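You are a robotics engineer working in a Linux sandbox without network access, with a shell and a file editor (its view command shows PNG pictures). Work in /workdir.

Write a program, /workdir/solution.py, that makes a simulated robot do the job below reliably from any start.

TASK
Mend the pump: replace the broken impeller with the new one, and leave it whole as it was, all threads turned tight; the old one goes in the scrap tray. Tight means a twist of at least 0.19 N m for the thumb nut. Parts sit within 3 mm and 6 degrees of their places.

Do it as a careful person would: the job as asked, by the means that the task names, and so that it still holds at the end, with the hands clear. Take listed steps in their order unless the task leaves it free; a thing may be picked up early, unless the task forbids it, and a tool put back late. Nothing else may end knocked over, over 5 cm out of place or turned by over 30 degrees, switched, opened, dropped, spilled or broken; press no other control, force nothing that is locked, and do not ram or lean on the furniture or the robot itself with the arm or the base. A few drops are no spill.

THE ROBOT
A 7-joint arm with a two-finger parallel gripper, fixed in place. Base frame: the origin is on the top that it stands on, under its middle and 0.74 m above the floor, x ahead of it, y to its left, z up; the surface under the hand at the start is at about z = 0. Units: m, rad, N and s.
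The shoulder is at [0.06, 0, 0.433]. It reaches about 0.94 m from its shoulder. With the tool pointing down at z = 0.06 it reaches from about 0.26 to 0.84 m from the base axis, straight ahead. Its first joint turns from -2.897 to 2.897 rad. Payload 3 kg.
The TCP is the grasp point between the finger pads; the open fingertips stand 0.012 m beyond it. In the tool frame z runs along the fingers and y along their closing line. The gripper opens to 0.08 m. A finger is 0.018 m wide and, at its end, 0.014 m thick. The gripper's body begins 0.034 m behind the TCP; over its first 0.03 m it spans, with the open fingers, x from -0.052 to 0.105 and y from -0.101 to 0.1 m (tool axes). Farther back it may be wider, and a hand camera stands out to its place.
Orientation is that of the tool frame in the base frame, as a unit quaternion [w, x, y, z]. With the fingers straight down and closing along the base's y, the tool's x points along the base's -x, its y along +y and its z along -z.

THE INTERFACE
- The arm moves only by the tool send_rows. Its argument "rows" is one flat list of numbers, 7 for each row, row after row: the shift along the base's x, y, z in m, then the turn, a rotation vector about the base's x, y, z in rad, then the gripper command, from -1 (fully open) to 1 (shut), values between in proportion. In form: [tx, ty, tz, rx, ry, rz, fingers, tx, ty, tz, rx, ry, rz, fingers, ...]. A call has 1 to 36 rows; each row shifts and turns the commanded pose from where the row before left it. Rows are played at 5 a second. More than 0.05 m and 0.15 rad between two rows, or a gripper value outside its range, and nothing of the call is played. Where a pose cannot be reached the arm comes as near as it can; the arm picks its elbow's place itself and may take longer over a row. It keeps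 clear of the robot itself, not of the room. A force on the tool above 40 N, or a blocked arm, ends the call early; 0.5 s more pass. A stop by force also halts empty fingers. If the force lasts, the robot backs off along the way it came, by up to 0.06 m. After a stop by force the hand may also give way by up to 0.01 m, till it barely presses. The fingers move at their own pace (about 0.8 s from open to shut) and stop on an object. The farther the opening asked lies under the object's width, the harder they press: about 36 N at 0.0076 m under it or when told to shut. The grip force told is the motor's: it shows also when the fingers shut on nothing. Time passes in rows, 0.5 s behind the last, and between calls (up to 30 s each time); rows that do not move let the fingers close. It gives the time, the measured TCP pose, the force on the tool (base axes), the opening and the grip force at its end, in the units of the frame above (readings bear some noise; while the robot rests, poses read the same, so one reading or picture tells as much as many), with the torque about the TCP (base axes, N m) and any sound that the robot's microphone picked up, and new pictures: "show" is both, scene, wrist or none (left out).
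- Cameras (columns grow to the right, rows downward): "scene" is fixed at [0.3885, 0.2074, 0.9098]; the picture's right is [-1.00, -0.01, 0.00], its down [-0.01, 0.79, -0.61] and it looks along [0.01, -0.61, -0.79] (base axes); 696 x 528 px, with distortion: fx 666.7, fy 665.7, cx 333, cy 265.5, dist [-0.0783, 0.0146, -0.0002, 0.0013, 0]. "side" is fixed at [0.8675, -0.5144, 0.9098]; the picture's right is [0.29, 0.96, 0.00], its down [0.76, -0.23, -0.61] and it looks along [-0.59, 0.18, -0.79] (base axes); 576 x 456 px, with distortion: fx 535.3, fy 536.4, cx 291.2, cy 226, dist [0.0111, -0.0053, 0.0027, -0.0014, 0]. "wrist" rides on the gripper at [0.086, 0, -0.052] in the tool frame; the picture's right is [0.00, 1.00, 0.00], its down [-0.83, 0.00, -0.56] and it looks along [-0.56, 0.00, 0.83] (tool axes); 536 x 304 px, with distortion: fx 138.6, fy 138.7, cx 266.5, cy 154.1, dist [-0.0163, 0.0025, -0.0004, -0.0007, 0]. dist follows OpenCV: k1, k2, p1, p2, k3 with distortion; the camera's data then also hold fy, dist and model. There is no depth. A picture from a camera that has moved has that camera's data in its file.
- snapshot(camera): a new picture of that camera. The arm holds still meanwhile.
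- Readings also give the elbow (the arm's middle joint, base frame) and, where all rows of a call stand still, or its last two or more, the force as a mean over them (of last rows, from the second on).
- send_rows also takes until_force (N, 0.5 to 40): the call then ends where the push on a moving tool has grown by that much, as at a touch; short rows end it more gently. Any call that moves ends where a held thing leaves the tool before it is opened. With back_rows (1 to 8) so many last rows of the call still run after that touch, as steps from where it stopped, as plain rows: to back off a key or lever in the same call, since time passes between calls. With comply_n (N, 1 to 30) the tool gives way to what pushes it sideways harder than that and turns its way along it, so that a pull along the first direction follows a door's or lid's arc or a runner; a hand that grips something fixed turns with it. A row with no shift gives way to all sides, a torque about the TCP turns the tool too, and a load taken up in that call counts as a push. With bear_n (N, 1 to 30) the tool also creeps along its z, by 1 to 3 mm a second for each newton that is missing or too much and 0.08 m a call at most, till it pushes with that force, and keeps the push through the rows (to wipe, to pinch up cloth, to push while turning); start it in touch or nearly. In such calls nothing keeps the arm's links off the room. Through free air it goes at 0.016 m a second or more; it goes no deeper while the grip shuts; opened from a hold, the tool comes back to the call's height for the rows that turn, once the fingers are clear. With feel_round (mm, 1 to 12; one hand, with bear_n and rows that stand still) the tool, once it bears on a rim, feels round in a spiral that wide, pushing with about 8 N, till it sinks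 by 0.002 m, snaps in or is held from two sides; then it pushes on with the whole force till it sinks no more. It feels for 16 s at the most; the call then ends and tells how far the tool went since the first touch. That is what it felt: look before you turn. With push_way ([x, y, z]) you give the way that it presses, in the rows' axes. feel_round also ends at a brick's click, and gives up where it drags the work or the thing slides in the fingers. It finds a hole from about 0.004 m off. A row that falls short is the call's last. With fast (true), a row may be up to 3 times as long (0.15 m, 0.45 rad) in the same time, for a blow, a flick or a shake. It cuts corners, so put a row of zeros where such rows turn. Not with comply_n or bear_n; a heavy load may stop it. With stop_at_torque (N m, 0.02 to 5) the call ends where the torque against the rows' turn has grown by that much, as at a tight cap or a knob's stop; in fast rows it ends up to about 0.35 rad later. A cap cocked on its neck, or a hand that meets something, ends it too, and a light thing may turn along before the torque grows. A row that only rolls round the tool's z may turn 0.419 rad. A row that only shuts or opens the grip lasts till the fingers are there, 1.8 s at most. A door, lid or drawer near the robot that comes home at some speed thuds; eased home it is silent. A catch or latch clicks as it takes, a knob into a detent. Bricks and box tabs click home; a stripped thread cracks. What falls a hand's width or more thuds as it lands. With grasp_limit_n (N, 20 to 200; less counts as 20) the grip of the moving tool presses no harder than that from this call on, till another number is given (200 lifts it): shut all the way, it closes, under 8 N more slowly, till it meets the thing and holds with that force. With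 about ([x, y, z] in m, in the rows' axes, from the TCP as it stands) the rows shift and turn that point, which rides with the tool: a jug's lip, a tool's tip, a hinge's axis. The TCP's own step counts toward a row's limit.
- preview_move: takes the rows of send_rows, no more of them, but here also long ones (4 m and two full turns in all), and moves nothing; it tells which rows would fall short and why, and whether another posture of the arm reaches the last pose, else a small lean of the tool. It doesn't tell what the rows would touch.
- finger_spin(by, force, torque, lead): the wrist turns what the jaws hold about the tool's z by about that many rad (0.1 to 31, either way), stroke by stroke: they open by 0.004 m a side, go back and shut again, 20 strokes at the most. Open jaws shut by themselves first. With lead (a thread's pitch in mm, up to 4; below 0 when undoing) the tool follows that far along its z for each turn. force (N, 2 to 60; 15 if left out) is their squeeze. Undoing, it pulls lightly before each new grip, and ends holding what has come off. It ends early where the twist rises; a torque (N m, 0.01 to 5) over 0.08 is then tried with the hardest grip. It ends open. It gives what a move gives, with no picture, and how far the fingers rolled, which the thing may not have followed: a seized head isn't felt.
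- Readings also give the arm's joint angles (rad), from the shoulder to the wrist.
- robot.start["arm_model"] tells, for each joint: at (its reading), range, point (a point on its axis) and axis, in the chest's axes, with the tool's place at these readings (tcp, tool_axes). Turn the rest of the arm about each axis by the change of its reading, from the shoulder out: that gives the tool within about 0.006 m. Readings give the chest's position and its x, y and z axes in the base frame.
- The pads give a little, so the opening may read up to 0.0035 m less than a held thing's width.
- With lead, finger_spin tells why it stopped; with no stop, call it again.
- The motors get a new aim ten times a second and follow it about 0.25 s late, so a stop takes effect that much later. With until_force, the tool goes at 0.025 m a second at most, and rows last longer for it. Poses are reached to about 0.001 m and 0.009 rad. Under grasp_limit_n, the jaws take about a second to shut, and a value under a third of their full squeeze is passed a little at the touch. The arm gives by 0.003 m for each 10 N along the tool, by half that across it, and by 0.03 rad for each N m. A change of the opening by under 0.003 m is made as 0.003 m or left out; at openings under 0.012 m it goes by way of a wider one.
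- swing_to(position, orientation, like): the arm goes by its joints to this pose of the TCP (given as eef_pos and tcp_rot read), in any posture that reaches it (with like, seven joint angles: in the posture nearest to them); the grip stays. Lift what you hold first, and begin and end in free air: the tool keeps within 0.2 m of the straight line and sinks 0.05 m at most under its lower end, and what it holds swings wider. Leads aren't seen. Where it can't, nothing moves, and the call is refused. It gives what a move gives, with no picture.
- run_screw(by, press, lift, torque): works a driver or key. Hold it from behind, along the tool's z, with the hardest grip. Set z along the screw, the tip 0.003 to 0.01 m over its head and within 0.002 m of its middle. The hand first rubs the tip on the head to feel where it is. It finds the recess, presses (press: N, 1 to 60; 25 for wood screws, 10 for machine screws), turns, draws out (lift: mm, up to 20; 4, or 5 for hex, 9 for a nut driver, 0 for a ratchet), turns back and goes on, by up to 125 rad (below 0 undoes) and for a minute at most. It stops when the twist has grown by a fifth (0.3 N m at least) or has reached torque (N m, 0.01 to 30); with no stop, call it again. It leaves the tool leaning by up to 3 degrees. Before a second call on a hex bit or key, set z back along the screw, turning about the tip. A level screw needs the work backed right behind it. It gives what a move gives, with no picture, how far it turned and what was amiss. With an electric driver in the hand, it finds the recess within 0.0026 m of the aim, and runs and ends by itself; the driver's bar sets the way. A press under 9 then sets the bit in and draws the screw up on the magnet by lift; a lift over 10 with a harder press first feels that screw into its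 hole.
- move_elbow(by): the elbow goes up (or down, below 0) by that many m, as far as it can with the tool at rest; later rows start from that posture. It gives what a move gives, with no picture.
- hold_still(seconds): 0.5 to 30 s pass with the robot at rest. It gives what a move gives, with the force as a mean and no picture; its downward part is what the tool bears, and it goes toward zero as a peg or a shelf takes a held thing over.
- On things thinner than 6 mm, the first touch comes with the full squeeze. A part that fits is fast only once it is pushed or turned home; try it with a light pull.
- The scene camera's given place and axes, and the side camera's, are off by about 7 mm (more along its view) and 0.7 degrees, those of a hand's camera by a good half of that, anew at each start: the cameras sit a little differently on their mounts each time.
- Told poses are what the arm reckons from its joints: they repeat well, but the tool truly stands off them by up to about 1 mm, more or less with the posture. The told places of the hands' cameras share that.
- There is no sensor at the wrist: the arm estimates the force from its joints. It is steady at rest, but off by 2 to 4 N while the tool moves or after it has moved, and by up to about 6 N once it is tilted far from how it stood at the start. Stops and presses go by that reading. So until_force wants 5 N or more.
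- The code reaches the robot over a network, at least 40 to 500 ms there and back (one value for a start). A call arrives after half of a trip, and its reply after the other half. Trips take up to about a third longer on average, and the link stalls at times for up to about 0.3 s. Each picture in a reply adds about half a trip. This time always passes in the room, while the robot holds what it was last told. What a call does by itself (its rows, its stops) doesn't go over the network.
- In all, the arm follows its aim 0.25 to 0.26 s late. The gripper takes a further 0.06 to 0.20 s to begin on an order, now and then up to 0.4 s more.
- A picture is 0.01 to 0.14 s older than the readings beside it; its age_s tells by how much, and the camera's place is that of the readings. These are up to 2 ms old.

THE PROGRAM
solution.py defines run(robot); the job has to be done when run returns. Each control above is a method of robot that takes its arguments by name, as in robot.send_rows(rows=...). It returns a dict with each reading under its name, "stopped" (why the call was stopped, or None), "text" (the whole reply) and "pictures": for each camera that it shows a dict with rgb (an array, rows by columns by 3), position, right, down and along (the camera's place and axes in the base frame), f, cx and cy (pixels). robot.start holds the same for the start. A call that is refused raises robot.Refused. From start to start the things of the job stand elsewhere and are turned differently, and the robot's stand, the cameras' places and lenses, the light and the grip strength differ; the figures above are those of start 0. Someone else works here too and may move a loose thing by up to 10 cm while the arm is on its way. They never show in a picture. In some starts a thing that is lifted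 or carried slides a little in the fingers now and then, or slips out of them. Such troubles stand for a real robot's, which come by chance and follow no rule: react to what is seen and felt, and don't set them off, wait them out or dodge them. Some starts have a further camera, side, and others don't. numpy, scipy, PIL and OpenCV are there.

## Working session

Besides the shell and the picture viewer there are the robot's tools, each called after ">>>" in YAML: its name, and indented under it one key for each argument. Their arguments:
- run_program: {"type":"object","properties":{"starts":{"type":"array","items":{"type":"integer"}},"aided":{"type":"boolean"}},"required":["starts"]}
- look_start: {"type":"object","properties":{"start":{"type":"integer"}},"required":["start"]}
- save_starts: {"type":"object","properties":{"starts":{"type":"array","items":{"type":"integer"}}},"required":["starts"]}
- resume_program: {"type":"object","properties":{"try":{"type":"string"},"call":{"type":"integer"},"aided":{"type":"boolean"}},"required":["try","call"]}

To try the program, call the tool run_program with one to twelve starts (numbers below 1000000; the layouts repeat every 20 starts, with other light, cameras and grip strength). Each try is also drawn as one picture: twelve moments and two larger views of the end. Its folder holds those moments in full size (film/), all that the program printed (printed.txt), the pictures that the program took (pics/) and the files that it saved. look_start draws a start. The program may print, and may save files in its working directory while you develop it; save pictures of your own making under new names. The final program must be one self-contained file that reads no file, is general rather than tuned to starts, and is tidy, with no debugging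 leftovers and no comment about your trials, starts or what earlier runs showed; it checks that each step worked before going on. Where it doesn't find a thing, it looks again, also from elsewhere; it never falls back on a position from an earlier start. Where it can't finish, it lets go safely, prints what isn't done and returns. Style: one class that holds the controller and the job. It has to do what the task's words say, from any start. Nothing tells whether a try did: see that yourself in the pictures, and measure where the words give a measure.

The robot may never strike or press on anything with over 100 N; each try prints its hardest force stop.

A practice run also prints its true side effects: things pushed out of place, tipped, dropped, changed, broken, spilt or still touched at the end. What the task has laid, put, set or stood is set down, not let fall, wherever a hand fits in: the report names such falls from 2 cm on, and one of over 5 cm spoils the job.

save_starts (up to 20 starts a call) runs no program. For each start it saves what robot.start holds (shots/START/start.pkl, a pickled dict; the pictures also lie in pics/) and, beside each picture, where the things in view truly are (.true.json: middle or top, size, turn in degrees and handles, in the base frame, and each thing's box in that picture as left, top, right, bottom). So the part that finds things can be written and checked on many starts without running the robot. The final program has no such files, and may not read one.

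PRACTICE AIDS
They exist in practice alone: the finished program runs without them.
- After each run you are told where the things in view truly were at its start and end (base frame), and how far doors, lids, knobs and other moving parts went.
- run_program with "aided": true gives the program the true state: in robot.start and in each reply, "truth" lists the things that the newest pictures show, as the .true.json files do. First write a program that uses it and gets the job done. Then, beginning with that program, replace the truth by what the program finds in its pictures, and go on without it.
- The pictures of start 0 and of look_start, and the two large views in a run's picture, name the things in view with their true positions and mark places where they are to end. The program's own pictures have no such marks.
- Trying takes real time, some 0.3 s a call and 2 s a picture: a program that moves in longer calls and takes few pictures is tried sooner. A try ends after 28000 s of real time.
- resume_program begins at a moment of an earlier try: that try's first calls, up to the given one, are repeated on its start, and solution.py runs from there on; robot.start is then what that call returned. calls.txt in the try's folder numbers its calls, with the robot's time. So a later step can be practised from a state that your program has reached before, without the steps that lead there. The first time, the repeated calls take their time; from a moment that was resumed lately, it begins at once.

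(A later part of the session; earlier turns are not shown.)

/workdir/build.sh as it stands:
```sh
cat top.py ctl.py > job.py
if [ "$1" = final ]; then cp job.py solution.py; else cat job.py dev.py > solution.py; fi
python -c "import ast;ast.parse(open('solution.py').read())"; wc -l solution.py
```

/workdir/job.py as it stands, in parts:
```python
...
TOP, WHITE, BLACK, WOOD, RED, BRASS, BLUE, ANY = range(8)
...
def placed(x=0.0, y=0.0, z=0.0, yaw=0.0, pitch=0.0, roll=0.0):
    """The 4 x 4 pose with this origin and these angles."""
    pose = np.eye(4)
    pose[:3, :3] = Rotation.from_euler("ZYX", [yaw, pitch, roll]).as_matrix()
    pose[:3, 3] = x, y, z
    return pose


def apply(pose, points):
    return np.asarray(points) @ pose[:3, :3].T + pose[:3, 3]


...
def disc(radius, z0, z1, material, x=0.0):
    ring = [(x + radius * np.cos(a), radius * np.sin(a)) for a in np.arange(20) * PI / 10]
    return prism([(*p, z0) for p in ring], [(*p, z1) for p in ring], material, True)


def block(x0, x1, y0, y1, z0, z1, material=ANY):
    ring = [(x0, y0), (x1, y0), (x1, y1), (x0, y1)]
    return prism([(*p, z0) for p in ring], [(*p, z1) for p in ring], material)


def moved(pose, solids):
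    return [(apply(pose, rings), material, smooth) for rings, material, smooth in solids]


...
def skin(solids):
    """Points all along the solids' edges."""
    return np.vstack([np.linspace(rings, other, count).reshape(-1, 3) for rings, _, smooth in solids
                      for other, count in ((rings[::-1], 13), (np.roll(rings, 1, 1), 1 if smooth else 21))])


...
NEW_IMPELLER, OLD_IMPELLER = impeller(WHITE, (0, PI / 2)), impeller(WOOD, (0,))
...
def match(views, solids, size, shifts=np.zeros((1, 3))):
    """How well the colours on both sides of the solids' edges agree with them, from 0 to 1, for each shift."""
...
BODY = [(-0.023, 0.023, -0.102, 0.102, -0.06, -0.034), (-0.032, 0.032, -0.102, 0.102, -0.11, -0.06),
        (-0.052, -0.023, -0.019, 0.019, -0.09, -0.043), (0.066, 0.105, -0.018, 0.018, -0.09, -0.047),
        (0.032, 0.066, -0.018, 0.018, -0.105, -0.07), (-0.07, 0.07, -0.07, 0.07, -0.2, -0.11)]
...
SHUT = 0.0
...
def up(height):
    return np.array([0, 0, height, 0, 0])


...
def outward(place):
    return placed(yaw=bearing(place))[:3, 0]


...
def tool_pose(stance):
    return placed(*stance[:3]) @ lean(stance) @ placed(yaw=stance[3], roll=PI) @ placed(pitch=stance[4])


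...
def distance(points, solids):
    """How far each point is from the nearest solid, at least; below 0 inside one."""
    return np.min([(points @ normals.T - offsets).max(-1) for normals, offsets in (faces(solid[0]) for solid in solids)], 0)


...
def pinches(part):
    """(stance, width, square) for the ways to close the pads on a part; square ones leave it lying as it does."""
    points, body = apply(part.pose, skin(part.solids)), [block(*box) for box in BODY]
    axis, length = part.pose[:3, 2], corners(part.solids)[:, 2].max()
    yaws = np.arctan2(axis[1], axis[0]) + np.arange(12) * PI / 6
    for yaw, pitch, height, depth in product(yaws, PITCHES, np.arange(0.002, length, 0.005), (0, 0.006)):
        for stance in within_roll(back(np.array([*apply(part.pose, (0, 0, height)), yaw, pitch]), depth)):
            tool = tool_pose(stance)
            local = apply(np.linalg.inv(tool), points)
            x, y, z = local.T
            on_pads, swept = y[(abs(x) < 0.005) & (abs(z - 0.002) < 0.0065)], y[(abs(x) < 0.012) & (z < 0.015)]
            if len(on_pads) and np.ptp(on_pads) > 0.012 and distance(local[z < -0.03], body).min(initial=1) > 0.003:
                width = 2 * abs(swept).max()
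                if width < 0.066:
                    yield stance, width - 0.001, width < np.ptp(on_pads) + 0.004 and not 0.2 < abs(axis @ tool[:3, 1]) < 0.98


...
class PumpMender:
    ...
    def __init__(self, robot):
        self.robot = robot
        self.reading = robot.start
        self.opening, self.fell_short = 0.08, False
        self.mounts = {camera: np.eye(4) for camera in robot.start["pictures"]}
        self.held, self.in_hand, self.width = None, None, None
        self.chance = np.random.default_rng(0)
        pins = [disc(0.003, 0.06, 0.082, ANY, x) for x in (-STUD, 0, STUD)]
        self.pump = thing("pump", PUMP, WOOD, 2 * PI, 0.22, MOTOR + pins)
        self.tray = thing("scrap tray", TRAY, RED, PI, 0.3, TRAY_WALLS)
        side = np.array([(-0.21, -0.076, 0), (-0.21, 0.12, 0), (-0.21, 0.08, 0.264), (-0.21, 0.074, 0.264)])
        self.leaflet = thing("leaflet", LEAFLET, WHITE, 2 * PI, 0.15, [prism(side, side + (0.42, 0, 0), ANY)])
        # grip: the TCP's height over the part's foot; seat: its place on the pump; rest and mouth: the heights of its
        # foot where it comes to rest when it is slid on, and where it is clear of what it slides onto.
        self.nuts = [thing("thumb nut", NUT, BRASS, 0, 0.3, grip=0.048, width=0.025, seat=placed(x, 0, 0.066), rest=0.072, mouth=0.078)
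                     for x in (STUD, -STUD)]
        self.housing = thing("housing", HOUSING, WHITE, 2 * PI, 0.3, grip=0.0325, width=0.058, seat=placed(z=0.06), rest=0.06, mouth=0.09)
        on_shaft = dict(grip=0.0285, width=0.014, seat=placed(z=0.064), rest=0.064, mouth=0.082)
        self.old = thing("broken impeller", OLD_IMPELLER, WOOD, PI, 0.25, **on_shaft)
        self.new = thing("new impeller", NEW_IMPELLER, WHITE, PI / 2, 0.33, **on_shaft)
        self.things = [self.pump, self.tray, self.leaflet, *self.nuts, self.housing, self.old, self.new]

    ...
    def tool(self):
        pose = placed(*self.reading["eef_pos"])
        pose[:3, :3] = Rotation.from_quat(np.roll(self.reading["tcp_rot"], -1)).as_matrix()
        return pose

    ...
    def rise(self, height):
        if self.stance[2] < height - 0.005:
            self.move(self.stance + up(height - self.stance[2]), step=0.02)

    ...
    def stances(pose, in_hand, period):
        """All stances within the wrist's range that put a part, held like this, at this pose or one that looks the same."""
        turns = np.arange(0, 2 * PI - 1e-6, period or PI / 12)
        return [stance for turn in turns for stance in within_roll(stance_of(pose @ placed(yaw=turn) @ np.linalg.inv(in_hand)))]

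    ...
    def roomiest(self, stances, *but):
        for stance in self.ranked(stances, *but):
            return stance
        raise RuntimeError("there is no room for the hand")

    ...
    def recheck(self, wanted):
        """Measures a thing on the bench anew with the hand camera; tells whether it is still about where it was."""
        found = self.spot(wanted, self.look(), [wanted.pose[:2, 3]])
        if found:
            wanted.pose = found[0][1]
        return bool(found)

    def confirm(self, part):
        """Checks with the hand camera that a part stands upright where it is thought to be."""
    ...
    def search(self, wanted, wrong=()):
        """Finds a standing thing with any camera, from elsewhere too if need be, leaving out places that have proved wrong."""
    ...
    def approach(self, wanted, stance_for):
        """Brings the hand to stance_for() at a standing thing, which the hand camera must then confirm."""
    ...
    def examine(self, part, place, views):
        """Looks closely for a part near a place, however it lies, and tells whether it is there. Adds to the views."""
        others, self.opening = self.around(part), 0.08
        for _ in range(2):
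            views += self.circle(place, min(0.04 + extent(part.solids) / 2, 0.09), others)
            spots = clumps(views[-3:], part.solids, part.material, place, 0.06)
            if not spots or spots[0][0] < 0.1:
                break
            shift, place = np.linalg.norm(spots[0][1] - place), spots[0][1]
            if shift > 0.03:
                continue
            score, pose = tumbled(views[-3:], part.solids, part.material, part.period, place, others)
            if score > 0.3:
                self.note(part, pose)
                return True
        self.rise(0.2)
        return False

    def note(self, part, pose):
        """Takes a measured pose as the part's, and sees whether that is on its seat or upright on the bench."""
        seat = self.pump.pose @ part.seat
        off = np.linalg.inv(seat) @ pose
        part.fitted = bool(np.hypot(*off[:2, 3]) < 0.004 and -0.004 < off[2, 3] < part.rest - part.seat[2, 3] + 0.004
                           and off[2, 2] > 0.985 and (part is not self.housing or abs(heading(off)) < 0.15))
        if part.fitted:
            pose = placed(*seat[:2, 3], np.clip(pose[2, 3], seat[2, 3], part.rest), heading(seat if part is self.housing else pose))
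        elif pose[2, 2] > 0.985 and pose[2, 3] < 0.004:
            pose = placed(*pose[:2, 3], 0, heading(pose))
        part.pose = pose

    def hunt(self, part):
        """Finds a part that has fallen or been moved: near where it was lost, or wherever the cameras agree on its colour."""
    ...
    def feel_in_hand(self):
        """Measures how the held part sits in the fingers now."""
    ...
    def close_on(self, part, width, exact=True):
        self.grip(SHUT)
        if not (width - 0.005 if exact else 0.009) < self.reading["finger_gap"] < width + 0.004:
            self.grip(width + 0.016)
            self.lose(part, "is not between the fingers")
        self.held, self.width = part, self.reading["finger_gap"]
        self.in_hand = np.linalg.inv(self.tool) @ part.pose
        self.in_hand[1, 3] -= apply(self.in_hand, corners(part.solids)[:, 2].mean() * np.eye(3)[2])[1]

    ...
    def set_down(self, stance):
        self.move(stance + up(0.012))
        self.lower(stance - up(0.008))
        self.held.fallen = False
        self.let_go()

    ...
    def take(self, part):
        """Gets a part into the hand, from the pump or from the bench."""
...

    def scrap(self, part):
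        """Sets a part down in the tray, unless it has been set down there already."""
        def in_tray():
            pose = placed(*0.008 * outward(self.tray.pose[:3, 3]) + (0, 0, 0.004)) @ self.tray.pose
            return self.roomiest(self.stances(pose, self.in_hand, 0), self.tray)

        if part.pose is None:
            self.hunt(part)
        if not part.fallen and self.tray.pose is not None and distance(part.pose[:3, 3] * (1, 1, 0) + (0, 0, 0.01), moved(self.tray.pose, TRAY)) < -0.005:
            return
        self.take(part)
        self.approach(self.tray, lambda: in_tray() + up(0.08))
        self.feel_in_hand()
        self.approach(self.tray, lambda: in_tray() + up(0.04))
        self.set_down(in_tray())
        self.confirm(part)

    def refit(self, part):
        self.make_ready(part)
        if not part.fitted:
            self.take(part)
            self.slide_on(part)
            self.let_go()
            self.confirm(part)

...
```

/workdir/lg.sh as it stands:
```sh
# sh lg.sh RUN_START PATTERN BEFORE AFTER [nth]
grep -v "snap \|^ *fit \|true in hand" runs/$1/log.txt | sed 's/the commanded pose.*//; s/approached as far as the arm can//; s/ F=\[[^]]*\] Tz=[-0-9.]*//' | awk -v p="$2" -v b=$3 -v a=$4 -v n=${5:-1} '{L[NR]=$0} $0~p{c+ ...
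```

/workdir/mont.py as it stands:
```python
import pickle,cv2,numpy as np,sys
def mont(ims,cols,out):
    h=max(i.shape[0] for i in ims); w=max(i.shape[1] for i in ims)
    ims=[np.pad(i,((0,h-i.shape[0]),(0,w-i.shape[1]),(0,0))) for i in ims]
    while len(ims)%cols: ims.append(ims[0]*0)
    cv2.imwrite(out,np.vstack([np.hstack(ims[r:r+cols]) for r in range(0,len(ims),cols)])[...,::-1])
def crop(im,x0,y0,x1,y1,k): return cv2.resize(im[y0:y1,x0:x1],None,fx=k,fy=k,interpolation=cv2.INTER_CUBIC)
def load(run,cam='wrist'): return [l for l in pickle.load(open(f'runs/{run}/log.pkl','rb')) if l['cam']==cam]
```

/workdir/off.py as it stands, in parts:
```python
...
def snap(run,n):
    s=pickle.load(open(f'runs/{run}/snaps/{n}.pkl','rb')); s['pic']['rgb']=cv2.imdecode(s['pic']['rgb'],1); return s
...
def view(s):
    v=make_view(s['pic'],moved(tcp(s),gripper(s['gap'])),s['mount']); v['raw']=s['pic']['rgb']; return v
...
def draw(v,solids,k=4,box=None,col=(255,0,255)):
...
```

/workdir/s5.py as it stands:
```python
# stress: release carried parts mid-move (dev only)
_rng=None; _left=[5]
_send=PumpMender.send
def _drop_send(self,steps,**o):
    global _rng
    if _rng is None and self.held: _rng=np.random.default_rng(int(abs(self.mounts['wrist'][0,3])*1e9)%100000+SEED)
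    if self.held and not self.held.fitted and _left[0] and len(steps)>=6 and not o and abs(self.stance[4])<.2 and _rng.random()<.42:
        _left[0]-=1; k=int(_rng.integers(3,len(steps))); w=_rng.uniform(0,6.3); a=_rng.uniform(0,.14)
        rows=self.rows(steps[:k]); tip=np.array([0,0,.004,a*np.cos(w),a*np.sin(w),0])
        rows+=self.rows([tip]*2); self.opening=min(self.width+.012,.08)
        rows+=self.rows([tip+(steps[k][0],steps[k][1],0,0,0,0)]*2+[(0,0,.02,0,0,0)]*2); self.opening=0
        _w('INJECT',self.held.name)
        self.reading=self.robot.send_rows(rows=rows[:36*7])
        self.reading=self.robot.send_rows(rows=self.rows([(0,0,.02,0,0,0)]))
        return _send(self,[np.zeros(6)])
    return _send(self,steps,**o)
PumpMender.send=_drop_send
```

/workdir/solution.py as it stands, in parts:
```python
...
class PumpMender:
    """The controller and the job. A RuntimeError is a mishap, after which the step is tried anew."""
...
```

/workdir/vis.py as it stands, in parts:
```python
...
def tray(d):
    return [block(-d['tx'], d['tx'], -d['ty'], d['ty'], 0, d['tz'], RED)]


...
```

```bash
cd /workdir; for s in 73 75 77 78 79; do echo == $s; awk '/^> scrap/{p=1} /^> refit new/{p=0} p' runs/026_start$s/log.txt | grep "INJECT\|truth\|thud\|^! scrap\|tumbled\|^> \(set_r\|pick\|confirm\)" | sed 's/ q=\[[^]]*\]//; s/F=.*gap/gap/' | cut -c1-150 | head -60; done
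```

```text
== 73
INJECT broken impeller
#158 send17  t=277.6 p=[0.3123, -0.2597, 0.1945] y=174 pi=9 gap=0.026 heard: thud
! scrap broken impeller the broken impeller slipped out of the fingers
      tumbled 0.47 (0.3060,-0.2553,0.0038,128.3) tilt 0
      truth [('new impeller', [0.348, -0.521, 0.013], 0), ('broken impeller', [0.305, -0.257, 0.017], 0)]
> pick_up broken impeller
! scrap broken impeller the broken impeller is not where it was
      tumbled 0.45 (0.3060,-0.2555,0.0037,127.6) tilt 0
      truth [('new impeller', [0.348, -0.521, 0.013], 0), ('broken impeller', [0.305, -0.257, 0.017], 0)]
> pick_up broken impeller
! scrap broken impeller the broken impeller is not where it was
      tumbled 0.48 (0.3059,-0.2555,0.0041,-50.8) tilt 0
      truth [('new impeller', [0.348, -0.521, 0.013], 0), ('broken impeller', [0.305, -0.257, 0.017], 0)]
> set_right broken impeller
! scrap broken impeller the arm was stopped in row 1: the force on the tool passed its limit at 50 N (the readings are from after the stop); the comma
> set_right broken impeller
#211 send30  t=437.4 p=[0.3065, -0.2554, 0.0714] y=118 pi=-0 gap=0.0282 heard: thud|stops so far: 1, the hardest at 50 N
INJECT broken impeller
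! scrap broken impeller the broken impeller slipped out of the fingers
      tumbled 0.39 (0.4261,-0.3162,0.0173,174.4) tilt 116
      truth [('new impeller', [0.348, -0.521, 0.013], 0), ('broken impeller', [0.424, -0.306, 0.012], 117)]
> set_right broken impeller
INJECT broken impeller
#247 send23  t=528.4 p=[0.1995, -0.3355, 0.2935] y=64 pi=-10 gap=0.0486 heard: thud|stops so far: 1, the hardest at 50 N
! scrap broken impeller the broken impeller slipped out of the fingers
      tumbled 0.36 (0.1819,-0.1049,0.0003,97.7) tilt 1
      truth [('new impeller', [0.348, -0.521, 0.013], 0), ('broken impeller', [0.181, -0.106, 0.013], 0)]
> set_right broken impeller
! scrap broken impeller the broken impeller cannot be reached
      tumbled 0.46 (0.1802,-0.1047,0.0004,45.2) tilt 0
      truth [('new impeller', [0.348, -0.521, 0.013], 0), ('broken impeller', [0.179, -0.106, 0.013], 0)]
> set_right broken impeller
INJECT broken impeller
! scrap broken impeller the broken impeller slipped out of the fingers
      tumbled 0.48 (0.5819,-0.2647,0.0003,68.4) tilt 0
      truth [('new impeller', [0.348, -0.521, 0.013], 0), ('broken impeller', [0.581, -0.266, 0.013], 0)]
> pick_up broken impeller
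> confirm broken impeller
> confirm broken impeller
== 75
INJECT broken impeller
#322 send13  t=640.5 p=[0.4263, 0.2076, 0.1784] y=240 pi=-27 gap=0.0253 heard: thud
! scrap broken impeller the broken impeller slipped out of the fingers
      tumbled 0.47 (0.4863,0.2295,0.0002,-111.2) tilt 0
      truth [('new impeller', [0.465, 0.27, 0.013], 0), ('broken impeller', [0.486, 0.23, 0.013], 0)]
> pick_up broken impeller
> confirm broken impeller
INJECT broken impeller
! scrap broken impeller the broken impeller slipped out of the fingers
      tumbled 0.43 (0.4624,0.1660,0.0175,13.2) tilt 117
      truth [('new impeller', [0.465, 0.27, 0.013], 0), ('broken impeller', [0.466, 0.156, 0.012], 117)]
> set_right broken impeller
      tumbled 0.46 (0.3435,0.3730,0.0174,-8.1) tilt 117
      truth [('new impeller', [0.465, 0.27, 0.013], 0), ('broken impeller', [0.344, 0.362, 0.012], 117)]
> set_right broken impeller
      tumbled 0.47 (0.3704,0.3784,0.0001,-159.2) tilt 0
      truth [('new impeller', [0.465, 0.27, 0.013], 0), ('broken impeller', [0.37, 0.379, 0.013], 0)]
> pick_up broken impeller
> confirm broken impeller
> confirm broken impeller
== 77
INJECT broken impeller
#165 send23  t=321.6 p=[0.2754, -0.1017, 0.1809] y=204 pi=-6 gap=0.0252 heard: thud
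! scrap broken impeller the broken impeller slipped out of the fingers
      tumbled 0.55 (0.2628,-0.0909,0.0043,177.7) tilt 0
      truth [('new impeller', [0.349, -0.206, 0.013], 0), ('broken impeller', [0.263, -0.091, 0.017], 0)]
> set_right broken impeller
INJECT broken impeller
! scrap broken impeller the broken impeller slipped out of the fingers
      tumbled 0.5 (0.3954,-0.0990,0.0002,33.9) tilt 0
      truth [('new impeller', [0.349, -0.206, 0.013], 0), ('broken impeller', [0.395, -0.099, 0.013], 0)]
> pick_up broken impeller
> confirm broken impeller
INJECT broken impeller
! scrap broken impeller the broken impeller slipped out of the fingers
      tumbled 0.45 (0.3827,-0.0822,0.0005,109.9) tilt 0
      truth [('new impeller', [0.349, -0.206, 0.013], 0), ('broken impeller', [0.382, -0.082, 0.013], 0)]
> pick_up broken impeller
> confirm broken impeller
> confirm broken impeller
== 78
INJECT broken impeller
#158 send12  t=317.2 p=[0.3355, -0.3421, 0.1945] y=182 pi=27 gap=0.0259 heard: thud
! scrap broken impeller the broken impeller slipped out of the fingers
      tumbled 0.27 (0.2813,-0.3148,0.0176,-13.9) tilt 117
      tumbled 0.27 (0.2810,-0.3148,0.0177,-11.9) tilt 117
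      tumbled 0.07 (0.3316,-0.4383,0.0260,-170.4) tilt 128
      tumbled 0.09 (0.4262,-0.5459,0.0207,-118.0) tilt 119
      tumbled 0.15 (0.2803,-0.3209,0.0075,-134.0) tilt 26
      tumbled 0.15 (0.2772,-0.3182,0.0119,63.5) tilt 18
! scrap broken impeller the broken impeller is nowhere to be seen
      tumbled 0.14 (0.2783,-0.3206,0.0113,-135.6) tilt 20
      tumbled 0.27 (0.2812,-0.3150,0.0174,-19.8) tilt 117
      tumbled 0.13 (0.3066,-0.4692,0.0230,140.6) tilt 127
      tumbled 0.06 (0.4066,-0.4370,0.0348,-67.4) tilt 143
      tumbled 0.15 (0.2811,-0.3199,0.0094,-133.1) tilt 33
      tumbled 0.14 (0.2775,-0.3170,0.0104,49.5) tilt 16
      tumbled 0.15 (0.2764,-0.3160,0.0103,42.7) tilt 28
! scrap broken impeller the broken impeller is nowhere to be seen
== 79
INJECT broken impeller
! scrap broken impeller the broken impeller slipped out of the fingers
      tumbled 0.45 (0.1197,-0.1977,0.0040,80.3) tilt 1
      truth [('new impeller', [0.295, -0.368, 0.013], 0), ('broken impeller', [0.12, -0.199, 0.017], 0)]
> set_right broken impeller
! scrap broken impeller the broken impeller slipped out of the fingers
      tumbled 0.46 (0.4467,-0.4525,0.0002,-36.9) tilt 0
      truth [('new impeller', [0.295, -0.368, 0.013], 0), ('broken impeller', [0.447, -0.453, 0.013], 0)]
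> pick_up broken impeller
> confirm broken impeller
> confirm broken impeller
```

```bash
cd /workdir; sh lg.sh 026_start79 "INJECT broken" 3 6 | cut -c1-170;  sh lg.sh 026_start79 "set_right broken" 0 22 | cut -c1-170; grep -n "tumbled 0.27" -B8 runs/026_start78/log.txt | head -30 | cut -c1-170
```

```text
#275 send11 {'until_force': 6} t=647.2 p=[0.3101, -0.5366, 0.092] y=165 pi=-0 q=[ 0.2  2.  -0.3  0.4 -0.7] gap=0.0286 
#276 send1  t=648.4 p=[0.3101, -0.5365, 0.092] y=165 pi=-0 q=[ 0.2  2.  -0.3  0.4 -0.7] gap=0.0132 
#277 send7 {'until_force': 15} t=650.6 p=[0.3105, -0.5363, 0.1221] y=165 pi=-0 q=[ 0.2  2.  -0.3  0.5 -0.7] gap=0.0132 
INJECT broken impeller
#278 send21  t=656.2 p=[0.1628, -0.2468, 0.178] y=151 pi=2 q=[ 0.6  2.9  0.2  0.6 -0.9] gap=0.0253 
#279 send1  t=657.7 p=[0.1623, -0.2477, 0.1976] y=151 pi=1 q=[ 0.6  2.9  0.2  0.7 -0.9] gap=0.0 
#280 send1  t=658.8 p=[0.1623, -0.2477, 0.1976] y=151 pi=1 q=[ 0.6  2.9  0.2  0.7 -0.9] gap=0.0 
! scrap broken impeller the broken impeller slipped out of the fingers
> back_off 
#281 send1  t=660.2 p=[0.1623, -0.2477, 0.1975] y=151 pi=1 q=[ 0.6  2.9  0.2  0.7 -0.9] gap=0.029 
> set_right broken impeller
#292 send25  t=719.3 p=[0.1342, -0.2315, 0.0688] y=112 pi=-0 q=[ 0.3  3.   0.5 -0.3 -0.5] gap=0.0286 
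#293 send7  t=721.5 p=[0.1321, -0.2331, 0.0683] y=111 pi=35 q=[-0.3  2.6  0.3  0.7 -0.3] gap=0.0286 
#294 send17 {'until_force': 6} t=725.7 p=[0.1225, -0.2025, 0.0305] y=111 pi=35 q=[-0.2  2.6  0.4  0.6 -0.3] gap=0.0286 
#295 send1  t=727.0 p=[0.1225, -0.2026, 0.0304] y=111 pi=35 q=[-0.2  2.6  0.4  0.6 -0.3] gap=0.0136 
#296 send6 {'until_force': 15} t=729.0 p=[0.1254, -0.2115, 0.057] y=112 pi=35 q=[-0.3  2.6  0.3  0.7 -0.3] gap=0.0136 
#297 send3  t=730.5 p=[0.1254, -0.2113, 0.1002] y=112 pi=35 q=[-0.4  2.6  0.2  1.  -0.2] gap=0.0136 
> put_down 
> feel_in_hand 
      in_hand [-14.9  -0.1  23.9] [ 0.65  0.01 -0.76]
#302 send7  t=735.7 p=[0.1258, -0.2117, 0.0997] y=112 pi=0 q=[-0.2  3.   0.5  0.2 -0.4] gap=0.0136 
#303 send24  t=741.5 p=[0.4517, -0.4577, 0.0477] y=168 pi=-0 q=[-0.1  1.9  0.2  0.4 -0.8] gap=0.0134 
#304 send7  t=744.1 p=[0.4507, -0.4562, 0.0484] y=168 pi=41 q=[-0.3  1.3 -0.   1.4 -0.5] gap=0.0 stopped in row 7: the held thing left the tool; 
! put_down  the broken impeller slipped out of the fingers
! set_right broken impeller the broken impeller slipped out of the fingers
! scrap broken impeller the broken impeller slipped out of the fingers
> back_off 
#305 send1  t=745.5 p=[0.4507, -0.4562, 0.0484] y=168 pi=41 q=[-0.3  1.3 -0.   1.4 -0.5] gap=0.0299 
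#306 send6  t=747.6 p=[0.451, -0.4563, 0.1605] y=168 pi=41 q=[-0.4  1.4 -0.1  1.4 -0.6] gap=0.0299 
> scrap broken impeller
> hunt broken impeller
#307 send2  t=748.8 p=[0.4505, -0.4564, 0.1991] y=168 pi=41 q=[-0.4  1.4 -0.1  1.5 -0.6] gap=0.0299 
      clumps [(0.29, [0.451, -0.446, 0.012]), (0.17, [0.321, -0.511, 0.072]), (0.16, [0.366, -0.506, 0.012])]
277-#167 snap wrist
278-#168 send19  t=338.1 p=[0.2782, -0.319, 0.0962] y=172 pi=0 q=[ 0.2  2.6 -0.9  0.1 -0.1] F=[0.9, -0.3, 0.4] Tz=-0.05 gap=0.0799 
279-#169 move0 {'by': 0.3} t=339.7 p=[0.2781, -0.3188, 0.0961] y=172 pi=0 q=[ 0.1  2.7 -0.5  0.  -0.4] F=[0.1, 0.4, 0.7] Tz=-0.05 gap=0.0799 out of reach, approached as f
280-#170 snap wrist
281-#171 send19  t=345.3 p=[0.2781, -0.3195, 0.0959] y=293 pi=0 q=[ 0.4  2.6 -1.1  0.2 -2.1] F=[0.6, -0.5, 0.8] Tz=0.14 gap=0.0799 
282-#172 move0 {'by': 0.3} t=346.7 p=[0.2784, -0.3193, 0.096] y=292 pi=0 q=[ 0.2  2.6 -0.9  0.1 -2.2] F=[1.1, -0.1, -0.5] Tz=0.07 gap=0.0799 out of reach, approached as f
283-#173 snap wrist
284-      clumps [(0.25, [0.267, -0.314, 0.024]), (0.13, [0.297, -0.364, 0.084]), (0.09, [0.302, -0.279, 0.096])]
285:      tumbled 0.27 (0.2813,-0.3148,0.0176,-13.9) tilt 117
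--
290-#178 snap wrist
291-#179 move0 {'by': 0.3} t=377.2 p=[0.2677, -0.3134, 0.0844] y=39 pi=-0 q=[ 0.   2.7  0.5 -0.   1.1] F=[0.1, -0.7, 0.5] Tz=-0.05 gap=0.0799 out of reach, approached as 
292-#180 send18  t=381.8 p=[0.2677, -0.3133, 0.0836] y=159 pi=0 q=[-0.   2.7 -0.4 -0.  -0.3] F=[-0.7, -0.2, -0.1] Tz=-0.03 gap=0.0799 
293-#181 snap wrist
294-#182 send19  t=387.5 p=[0.2678, -0.3135, 0.0851] y=279 pi=-0 q=[ 0.3  2.6 -1.2  0.1 -1.8] F=[0.6, -0.6, -0.7] Tz=0.08 gap=0.0799 
295-#183 move0 {'by': 0.3} t=388.9 p=[0.2678, -0.3132, 0.085] y=279 pi=-0 q=[ 0.1  2.6 -0.9  0.  -2. ] F=[0.8, 0.1, 0.8] Tz=0.06 gap=0.0799 out of reach, approached as fa
296-#184 snap wrist
297-      clumps [(0.25, [0.267, -0.314, 0.024]), (0.11, [0.287, -0.359, 0.06]), (0.1, [0.307, -0.279, 0.084])]
298:      tumbled 0.27 (0.2810,-0.3148,0.0177,-11.9) tilt 117
--
511-#356 snap wrist
512-#357 move0 {'by': 0.3} t=943.8 p=[0.267, -0.3137, 0.0846] y=48 pi=-0 q=[-0.   2.7  0.7  0.   0.8] F=[-0.4, 0.7, 0.3] Tz=0.05 gap=0.0799 out of reach, approached as fa
513-#358 send19  t=948.5 p=[0.267, -0.314, 0.0842] y=168 pi=-0 q=[-0.   2.7 -0.3 -0.  -0.5] F=[-0.8, -0.5, -0.5] Tz=0.03 gap=0.0799 
514-#359 snap wrist
515-#360 send19  t=954.1 p=[0.2674, -0.314, 0.0841] y=288 pi=0 q=[ 0.2  2.6 -1.1  0.1 -2. ] F=[0.1, -0.1, 0.1] Tz=0.13 gap=0.0799 
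516-#361 move0 {'by': 0.3} t=955.6 p=[0.2674, -0.3142, 0.0842] y=288 pi=0 q=[ 0.   2.6 -0.8  0.  -2.2] F=[-0.4, -0.6, 0.2] Tz=0.09 gap=0.0799 out of reach, approached as 
517-#362 snap wrist
518-      clumps [(0.24, [0.267, -0.314, 0.024]), (0.14, [0.287, -0.359, 0.072]), (0.1, [0.297, -0.274, 0.084])]
519:      tumbled 0.27 (0.2812,-0.3150,0.0174,-19.8) tilt 117
```

```bash
cd /workdir; python - <<'E'
import glob,re,ast,numpy as np
T=[];F=[]
for f in sorted(glob.glob('runs/02[0256]*/log.txt')):
    pend=[]
    for l in open(f):
        m=re.match(r'\s+tumbled ([\d.]+) \(([^)]*)\) tilt (\d+)',l)
        if l.startswith('> hunt'): pend=[]; name=l[7:].strip()
        if m: pend.append((float(m[1]),np.array(eval(m[2]))[:3],int(m[3])))
        if l.strip().startswith('truth'):
            tr=ast.literal_eval(l.strip()[6:])
            for s,p,t in pend:
                ok=any(np.linalg.norm(p[:2]-c[:2])<.035 and abs(t-tt)<12 for n,c,tt in tr)
                (T if ok else F).append((s,f[5:-8],name[:5],t))
            pend=[]
print(len(T),sorted(T)[:25]); print(len(F),sorted(F)[::-1][:25])
E
```

```text
221 [(0.22, '022_start47', 'housi', 131), (0.31, '026_start47', 'thumb', 83), (0.32, '026_start47', 'thumb', 82), (0.34, '022_start47', 'thumb', 82), (0.35, '022_start47', 'housi', 127), (0.36, '022_start48', 'thumb', 84), (0.36, '026_start73', 'broke', 1), (0.37, '026_start47', 'thumb', 118), (0.37, '026_start56', 'thumb', 84), (0.37, '026_start75', 'thumb', 84), (0.37, '026_start76', 'thumb', 106), (0.38, '022_start52', 'thumb', 84), (0.38, '026_start79', 'thumb', 83), (0.39, '022_start56', 'thumb', 83), (0.39, '026_start47', 'thumb', 83), (0.39, '026_start73', 'broke', 116), (0.39, '026_start76', 'thumb', 84), (0.4, '022_start29', 'thumb', 180), (0.4, '022_start29', 'thumb',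 180), (0.4, '022_start47', 'housi', 127), (0.4, '022_start47', 'housi', 127), (0.4, '022_start47', 'thumb', 82), (0.4, '022_start56', 'thumb', 82), (0.4, '022_start56', 'thumb', 84), (0.4, '026_start47', 'thumb', 84)]
2 [(0.08, '026_start47', 'thumb', 32), (0.08, '026_start47', 'thumb', 23)]
```

```bash
cd /workdir; awk '/^> scrap/{p=1} /^> refit new/{p=0} p' runs/026_start77/log.txt | grep -v "snap\|settle\|clumps\|fit \[\|refine" | sed 's/ q=\[[^]]*\]//; s/Tz=.*gap/gap/' | cut -c1-150 | awk 'NR<14 || /INJECT/ {print; next} {a[NR]=$0} END{for(i=NR-16;i<=NR;i++) print a[i]}'; grep -h -A3 "INJECT broken" runs/026_start77/log.txt | cut -c1-90; grep -l "slipped" runs/0[12]*/printed.txt | while read f; do grep -H "broken impeller slipped" $f | uniq -c; done
```

```text
> scrap broken impeller
#160 send21  t=309.1 p=[0.5506, -0.1587, 0.1371] y=210 pi=-0 F=[-1.2, -0.3, -0.6] gap=0.0286 
#161 send1  t=310.0 p=[0.5501, -0.1607, 0.1225] y=210 pi=0 F=[-1.5, -0.2, -0.5] gap=0.0286 
#162 send11 {'until_force': 6} t=312.8 p=[0.5501, -0.1602, 0.0925] y=210 pi=-0 F=[-1.7, -1.0, 0.4] gap=0.0286 
#163 send1  t=314.0 p=[0.5501, -0.1602, 0.0925] y=210 pi=-0 F=[-1.5, -1.1, 0.6] gap=0.0134 
#164 send6 {'until_force': 15} t=315.8 p=[0.5503, -0.1607, 0.1223] y=210 pi=-0 F=[-2.2, 1.0, -1.0] gap=0.0133 
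INJECT broken impeller
#165 send23  t=321.6 p=[0.2754, -0.1017, 0.1809] y=204 pi=-6 F=[-2.6, 1.2, -1.2] gap=0.0252 heard: thud
#166 send1  t=322.9 p=[0.2758, -0.1019, 0.2013] y=204 pi=-6 F=[-3.0, -1.2, -1.2] gap=0.0 
#167 send1  t=323.7 p=[0.2758, -0.1019, 0.2012] y=204 pi=-6 F=[-2.9, -1.2, -1.2] gap=0.0 
! scrap broken impeller the broken impeller slipped out of the fingers
> back_off 
#168 send1  t=324.9 p=[0.2758, -0.1019, 0.2013] y=204 pi=-6 F=[-3.0, -1.4, -1.1] gap=0.0291 
INJECT broken impeller
INJECT broken impeller
#241 send11 {'until_force': 6} t=515.0 p=[0.3829, -0.082, 0.0289] y=179 pi=0 F=[-0.3, -0.8, -0.2] gap=0.0376 
> confirm broken impeller
#243 send1  t=517.3 p=[0.3829, -0.0819, 0.0291] y=179 pi=-0 F=[-0.2, -0.9, -0.1] gap=0.0138 
#244 send4 {'until_force': 15} t=518.7 p=[0.3824, -0.0814, 0.0493] y=179 pi=0 F=[-1.6, 0.2, -3.7] gap=0.0138 
#245 send10  t=521.7 p=[0.2756, -0.1022, 0.1136] y=201 pi=0 F=[0.0, 0.8, -1.4] gap=0.0138 
      true in hand [ 1. -0. 16.] tilt 15
> feel_in_hand 
      true in hand [ 1. -0. 16.] tilt 15
      in_hand [-0.2  0.1 29.3] [-0. -0. -1.]
#248 send4  t=524.1 p=[0.2879, -0.1019, 0.0729] y=201 pi=0 F=[-0.5, 1.0, -0.2] gap=0.0138 
      true in hand [ 1. -0. 16.] tilt 4
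#250 send1  t=525.5 p=[0.2833, -0.1009, 0.0454] y=201 pi=-0 F=[-1.0, -0.3, 0.1] gap=0.0138 
#251 send7 {'until_force': 6} t=527.3 p=[0.2826, -0.1007, 0.0334] y=201 pi=-0 F=[-1.1, -1.0, -1.1] gap=0.0138 stopped in row 6: the force on the tool 
#252 send3 {'until_force': 6} t=528.3 p=[0.2826, -0.1006, 0.0333] y=201 pi=-0 F=[-1.9, -0.8, -0.8] gap=0.0138 stopped in row 2: the force on the tool 
#253 send1  t=529.4 p=[0.2826, -0.1006, 0.0332] y=201 pi=-0 F=[-1.7, -0.7, -1.5] gap=0.0298 
#254 send4  t=530.8 p=[0.2844, -0.1014, 0.0783] y=201 pi=-0 F=[-1.3, -1.1, -1.7] gap=0.0298 
> confirm broken impeller
INJECT broken impeller
#165 send23  t=321.6 p=[0.2754, -0.1017, 0.1809] y=204 pi=-6 q=[ 0.3  3.   0.3  0.6 -1.1] 
#166 send1  t=322.9 p=[0.2758, -0.1019, 0.2013] y=204 pi=-6 q=[ 0.3  3.   0.3  0.7 -1.1] F
#167 send1  t=323.7 p=[0.2758, -0.1019, 0.2012] y=204 pi=-6 q=[ 0.3  3.   0.3  0.7 -1.1] F
--
INJECT broken impeller
#192 send15  t=393.9 p=[0.3996, -0.0996, 0.1194] y=186 pi=-8 q=[ 0.5  2.8  0.4 -0.2 -0.8] 
#193 send1  t=395.3 p=[0.4007, -0.0997, 0.1401] y=186 pi=-8 q=[ 0.5  2.9  0.4 -0.1 -0.8] F
#194 send1  t=396.1 p=[0.4006, -0.0997, 0.14] y=186 pi=-8 q=[ 0.5  2.9  0.4 -0.1 -0.8] F=[
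--
INJECT broken impeller
#217 send10  t=453.9 p=[0.3562, -0.0995, 0.169] y=198 pi=-8 q=[ 0.5  3.1  0.1 -0.1 -0.8] F
#218 send1  t=455.3 p=[0.356, -0.0991, 0.1886] y=198 pi=-8 q=[ 1.4  3.   1.1  0.  -1.4] F=
#219 send1  t=456.1 p=[0.3561, -0.099, 0.1889] y=198 pi=-8 q=[ 1.4  3.   1.   0.  -1.4] F=
      1 runs/015_start20/printed.txt:Trying again: the broken impeller slipped out of the fingers.
      1 runs/022_start48/printed.txt:Mishap: the broken impeller slipped out of the fingers.
      1 runs/022_start52/printed.txt:Mishap: the broken impeller slipped out of the fingers.
      1 runs/026_start72/printed.txt:Mishap: the broken impeller slipped out of the fingers.
      4 runs/026_start73/printed.txt:Mishap: the broken impeller slipped out of the fingers.
      2 runs/026_start75/printed.txt:Mishap: the broken impeller slipped out of the fingers.
      3 runs/026_start77/printed.txt:Mishap: the broken impeller slipped out of the fingers.
      1 runs/026_start78/printed.txt:Mishap: the broken impeller slipped out of the fingers.
      2 runs/026_start79/printed.txt:Mishap: the broken impeller slipped out of the fingers.
```

```bash
cd /workdir; python - <<'E'
s=open('ctl.py').read()
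def rep(a,b):
    global s
    assert s.count(a)==1,(s.count(a),a)
    s=s.replace(a,b)
rep("            if score > 0.3:\n                self.note","            if score > 0.2:\n                self.note")
rep("elif pose[2, 2] > 0.985 and pose[2, 3] < 0.004:","elif pose[2, 2] > 0.985 and pose[2, 3] < 0.002:")
rep('''        self.grip(SHUT)
        if not (width''','''        with suppress(RuntimeError):  # a part that shifts in the closing fingers may stop the arm; the gap tells if it is held
            self.grip(SHUT)
        if not (width''')
rep('''    points, body = apply(part.pose, skin(part.solids)), [block(*box) for box in BODY]
''','''    surface, bulk, body = skin(part.solids), skin(part.bulk), [block(*box) for box in BODY]
''')
rep('''            tool = tool_pose(stance)
            local = apply(np.linalg.inv(tool), points)
            x, y, z = local.T
            on_pads, swept = y[(abs(x) < 0.005) & (abs(z - 0.002) < 0.0065)], y[(abs(x) < 0.012) & (z < 0.015)]
            if len(on_pads) and np.ptp(on_pads) > 0.012 and distance(local[z < -0.03], body).min(initial=1) > 0.003:
                width = 2 * abs(swept).max()
                if width < 0.066:
                    yield stance, width - 0.001, width < np.ptp(on_pads) + 0.004 and not 0.2 < abs(axis @ tool[:3, 1]) < 0.98
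''','''            in_hand = np.linalg.inv(tool_pose(stance)) @ part.pose
            (x, y, z), outer = apply(in_hand, surface).T, apply(in_hand, bulk)
            on_pads, swept = y[(abs(x) < 0.005) & (abs(z - 0.002) < 0.0065)], outer[(abs(outer[:, 0]) < 0.012) & (outer[:, 2] < 0.015), 1]
            if len(on_pads) and np.ptp(on_pads) > 0.012 and distance(outer[outer[:, 2] < -0.03], body).min(initial=1) > 0.003:
                width = 2 * abs(swept).max()
                if width < 0.066:
                    yield stance, width - 0.001, width < np.ptp(on_pads) + 0.004 and not 0.2 < abs(in_hand[1, 2]) < 0.98
''')
rep('''        on_shaft = dict(grip=0.0285, width=0.014, seat=placed(z=0.064), rest=0.064, mouth=0.082)
''','''        on_shaft = dict(bulk=[disc(0.0204, 0, 0.014, ANY), disc(0.0076, 0.014, 0.025, ANY)],
                        grip=0.0285, width=0.014, seat=placed(z=0.064), rest=0.064, mouth=0.082)
''')
a=s.index('    def scrap(self, part):'); b=s.index('    def refit(self, part):')
s=s[:a]+'''    def scrap(self, part):
        """Sets a part down in the tray, until it is seen to lie well inside."""
        def in_tray():
            pose = placed(*0.008 * outward(self.tray.pose[:3, 3]) + (0, 0, 0.004)) @ self.tray.pose
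            return self.roomiest(self.stances(pose, self.in_hand, 0), self.tray)

        if part.pose is None:
            self.hunt(part)
        if self.tray.pose is None:
            self.search(self.tray)
        while part.fallen or np.any(abs(apply(np.linalg.inv(self.tray.pose), part.pose[:3, 3])) > (0.05, 0.035, 0.02)):
            self.take(part)
            self.approach(self.tray, lambda: in_tray() + up(0.04))
            self.feel_in_hand()
            self.set_down(in_tray())
            self.confirm(part)
            if not self.recheck(self.tray):
                self.rise(0.2)
                self.search(self.tray)

'''+s[b:]
open('ctl.py','w').write(s)
E
sh build.sh; python t13.py 026_start7[2-9] 2>&1 | grep -i "impe\|broken"; python t13.py 022_start5[347] | grep impe
```

```text
1299 solution.py
026_start72/198 broken i r=0.27 tilt   0  pick 0 roll 296 z=22 h=18 w=40 c=1 -> -1 tilt 1  t 9
026_start72/204 broken i r=0.27 tilt   0  pick 0 roll 296 z=22 h=18 w=40 c=1 -> -1 tilt 1  t 9
026_start72/220 broken i r=0.27 tilt   0 ROUGH pick 15 roll 183 z=32 h=28 w=39 c=2 -> 15 tilt 0  t 45
026_start73/205 broken i r=0.35 tilt   0  pick 0 roll 254 z=22 h=18 w=40 c=6 -> -0 tilt 0  t 3
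026_start73/210 broken i r=0.35 tilt   0  pick 0 roll 254 z=22 h=18 w=40 c=6 -> -0 tilt 0  t 3
026_start73/234 broken i r=0.48 tilt 116  pick -15 roll 135 z=20 h=6 w=40 c=3 -> 55 tilt 46  t 3
026_start73/260 broken i r=0.16 tilt   0 ROUGH pick 20 roll 191 z=27 h=27 w=41 c=10 -> 35 tilt 3  t 24
026_start73/278 broken i r=0.16 tilt   0  pick 40 roll 191 z=17 h=17 w=41 c=2 -> 50 tilt 4  t 6
026_start74/281 new impe r=0.24 tilt   0  pick 0 roll 215 z=18 h=18 w=41 c=11 -> 4 tilt 3  t 4
026_start75/363 broken i r=0.44 tilt 117  pick 25 roll 271 z=22 h=-3 w=40 c=3 -> 55 tilt 87  t 5
026_start75/392 broken i r=0.47 tilt 117  pick -25 roll 221 z=20 h=7 w=40 c=4 -> 55 tilt 37  t 2
026_start77/182 broken i r=0.22 tilt   0  pick 0 roll 306 z=22 h=18 w=41 c=2 -> -3 tilt 5  t 5
026_start77/278 new impe r=0.33 tilt 126  pick -20 roll 331 z=22 h=5 w=39 c=2 -> 55 tilt 51  t 4
026_start79/291 broken i r=0.21 tilt   1 ROUGH pick -20 roll 305 z=26 h=22 w=41 c=3 -> -24 tilt 5  t 36
022_start53/188 new impe r=0.61 tilt 125  pick -15 roll 263 z=25 h=-0 w=40 c=3 -> 55 tilt 55  t 4
022_start53/237 new impe r=0.58 tilt 125  pick -10 roll 219 z=25 h=-1 w=39 c=6 -> 55 tilt 60  t 3
022_start53/265 new impe r=0.55 tilt 125  pick -20 roll 236 z=22 h=5 w=39 c=3 -> 55 tilt 50  t 3
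022_start53/316 new impe r=0.61 tilt 114  pick -15 roll 197 z=24 h=1 w=39 c=3 -> 50 tilt 49  t 2
022_start54/272 new impe r=0.24 tilt   0  pick 0 roll 335 z=17 h=17 w=41 c=9 -> -4 tilt 2  t 4
022_start54/317 new impe r=0.44 tilt  12  pick 5 roll 235 z=82 h=18 w=42 c=9 -> -5 tilt 6  t 3
022_start54/354 new impe r=0.45 tilt 124 ROUGH pick 0 roll 102 z=17 h=7 w=38 c=14 -> 50 tilt 93  t 6
022_start54/381 new impe r=0.48 tilt 125  pick -25 roll 280 z=22 h=6 w=39 c=7 -> 55 tilt 45  t 3
022_start57/317 new impe r=0.42 tilt 125 ROUGH pick 0 roll 92 z=17 h=7 w=38 c=5 -> 50 tilt 93  t 4
022_start57/346 new impe r=0.67 tilt 124  pick 30 roll 349 z=17 h=7 w=39 c=5 -> -30 tilt 64  t 3
```

```bash
cd /workdir; cat > t21.py <<'E'
from off import *
ims=[]
for r,ns,P in (('026_start73',(167,170,173),placed(.3060,-.2553,.0038,np.radians(128.3))),('026_start72',(193,195,198),placed(.2334,-.2083,.0042,np.radians(139.7)))):
    for n in ns:
        s=snap(r,n); v=view(s); ims.append(cv2.resize(draw(v,moved(P,OLD_IMPELLER),8,box=36),(640,320)))
mont(ims,2,'v/a.png')
E
python t21.py
```

```text
(no output)
```

View /workdir/v/a.png

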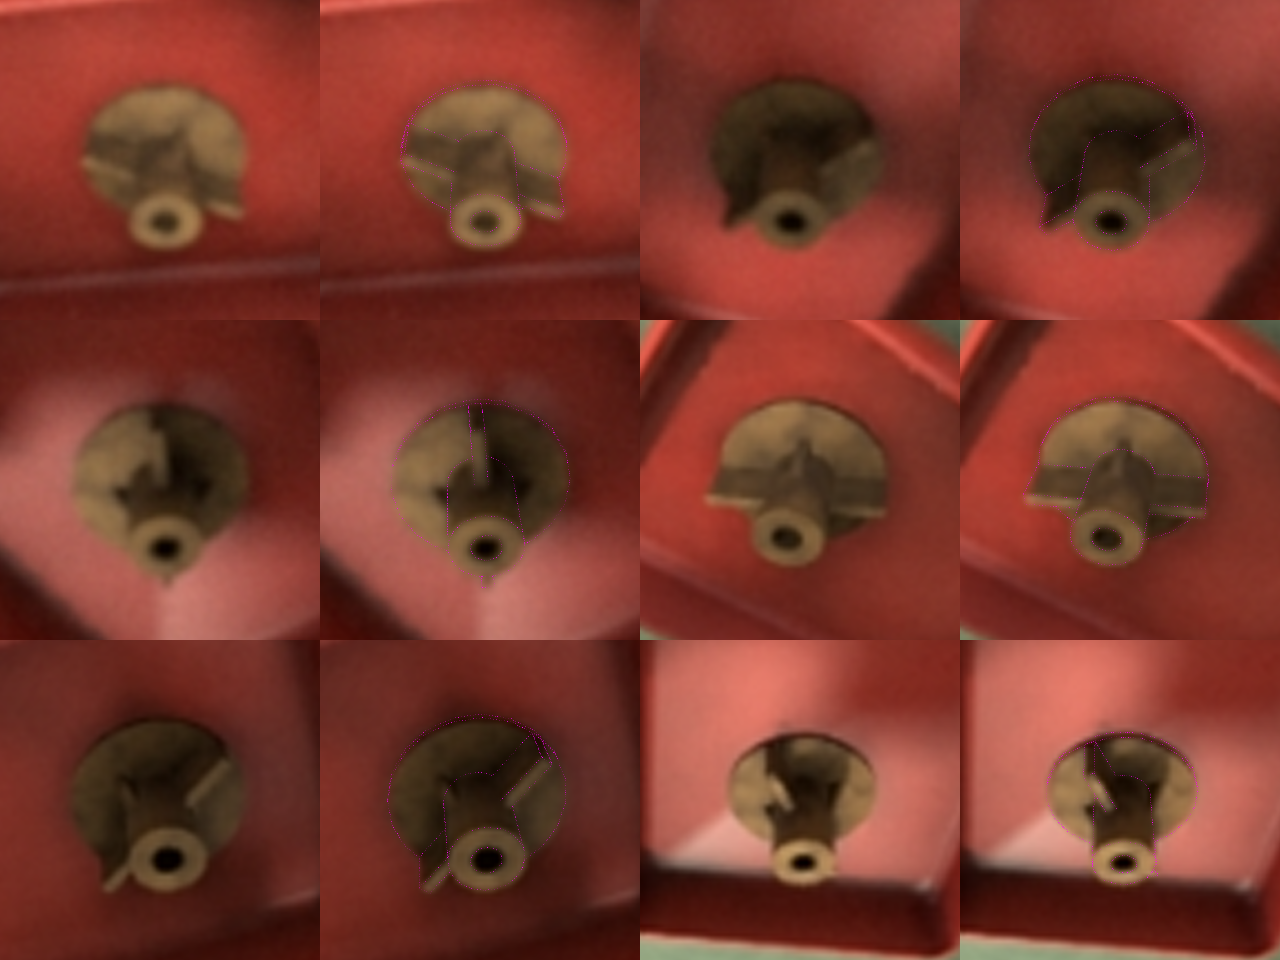

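```bash
cd /workdir; sed -i 's/(outer\[:, 2\] < 0.015)/(outer[:, 2] < 0.0135)/' ctl.py; sh build.sh; python t13.py 026_start7[2-9] 2>&1 | grep -i "impe\|broken"
```

```text
1299 solution.py
026_start72/198 broken i r=0.27 tilt   0  pick 0 roll 356 z=32 h=28 w=14 c=11 -> -0 tilt 0  t 3
026_start72/204 broken i r=0.27 tilt   0  pick 0 roll 356 z=32 h=28 w=14 c=11 -> -0 tilt 0  t 3
026_start72/220 broken i r=0.27 tilt   0  pick 0 roll 363 z=32 h=28 w=14 c=10 -> -1 tilt 0  t 3
026_start73/205 broken i r=0.35 tilt   0  pick 0 roll 254 z=22 h=18 w=40 c=6 -> -0 tilt 0  t 3
026_start73/210 broken i r=0.35 tilt   0  pick 0 roll 254 z=22 h=18 w=40 c=6 -> -0 tilt 0  t 3
026_start73/234 broken i r=0.48 tilt 116  pick -15 roll 135 z=20 h=6 w=40 c=3 -> 55 tilt 46  t 3
026_start73/260 broken i r=0.16 tilt   0 ROUGH pick 20 roll 191 z=27 h=27 w=41 c=10 -> 35 tilt 3  t 24
026_start73/278 broken i r=0.16 tilt   0  pick 40 roll 191 z=17 h=17 w=41 c=2 -> 50 tilt 4  t 7
026_start74/281 new impe r=0.24 tilt   0  pick 0 roll 215 z=18 h=18 w=40 c=11 -> 4 tilt 3  t 3
026_start75/363 broken i r=0.44 tilt 117  pick 25 roll 271 z=22 h=-3 w=40 c=3 -> 55 tilt 87  t 5
026_start75/392 broken i r=0.47 tilt 117  pick -25 roll 221 z=20 h=7 w=40 c=4 -> 55 tilt 37  t 2
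026_start77/182 broken i r=0.22 tilt   0  pick 0 roll 306 z=22 h=18 w=41 c=2 -> -3 tilt 5  t 5
026_start77/278 new impe r=0.33 tilt 126  pick -20 roll 331 z=22 h=5 w=39 c=2 -> 55 tilt 51  t 4
026_start79/291 broken i r=0.21 tilt   1 ROUGH pick -20 roll 305 z=31 h=27 w=41 c=4 -> -23 tilt 5  t 38
```

```bash
cd /workdir; for d in runs/02[056]_start*; do echo -n "${d#runs/}:$(grep -c 'snap side' $d/log.txt) "; done; echo; grep -h "^END" runs/02[56]*/log.txt | sed 's/.*cpu//' | tr '\n' ' '; grep -c " swin" runs/026*/log.txt | tr '\n' ' '; grep -h "^! " runs/026*/log.txt | sed 's/^! [a-z_]* //' | sed 's/.* the \(.*\)$/\1/' | sort | uniq -c | sort -rn | head
```

```text
020_start20:7 020_start27:9 020_start28:7 020_start29:8 020_start35:6 020_start41:8 020_start42:8 020_start43:8 020_start44:7 020_start45:8 020_start46:8 020_start51:8 025_start60:9 025_start61:7 025_start62:12 025_start63:7 025_start64:8 025_start65:10 025_start66:18 025_start67:8 025_start68:7 025_start69:7 025_start70:7 025_start71:8 026_start43:27 026_start47:27 026_start49:24 026_start56:25 026_start72:20 026_start73:18 026_start74:17 026_start75:25 026_start76:16 026_start77:15 026_start78:23 026_start79:19 
 83.864282707  47.204329012  89.627363866  44.653719326  69.99951906  93.394641834  153.733754538  71.229882353  47.630132585  46.072166308  47.137789419  69.008047026  298.021428541  276.382473904  291.027133024  241.742345796  229.381475221  260.623447925  151.205416455  259.693778169  141.948014809  202.807986733  346.148707722  213.249716877 runs/026_start43/log.txt:0 runs/026_start47/log.txt:3 runs/026_start49/log.txt:0 runs/026_start56/log.txt:0 runs/026_start72/log.txt:0 runs/026_start73/log.txt:0 runs/026_start74/log.txt:0 runs/026_start75/log.txt:0 runs/026_start76/log.txt:0 runs/026_start77/log.txt:0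 runs/026_start78/log.txt:10 runs/026_start79/log.txt:0     185 fingers
      9 thumb nut is not where it was
      4 measured one
      4 broken impeller is nowhere to be seen
      4 broken impeller is not where it was
      2 broken impeller cannot be reached
```

```bash
cd /workdir; cp ctl.py ctl_v6.py; cat > s6.py <<'E'
_left[0]=2
_init=PumpMender.__init__
def _noside(self,robot):
    _init(self,robot); self.mounts.pop('side',None)
PumpMender.__init__=_noside
E
sh build.sh; echo "SEED=1" >> solution.py; cat s5.py s6.py >> solution.py
```

```text
1299 solution.py
```

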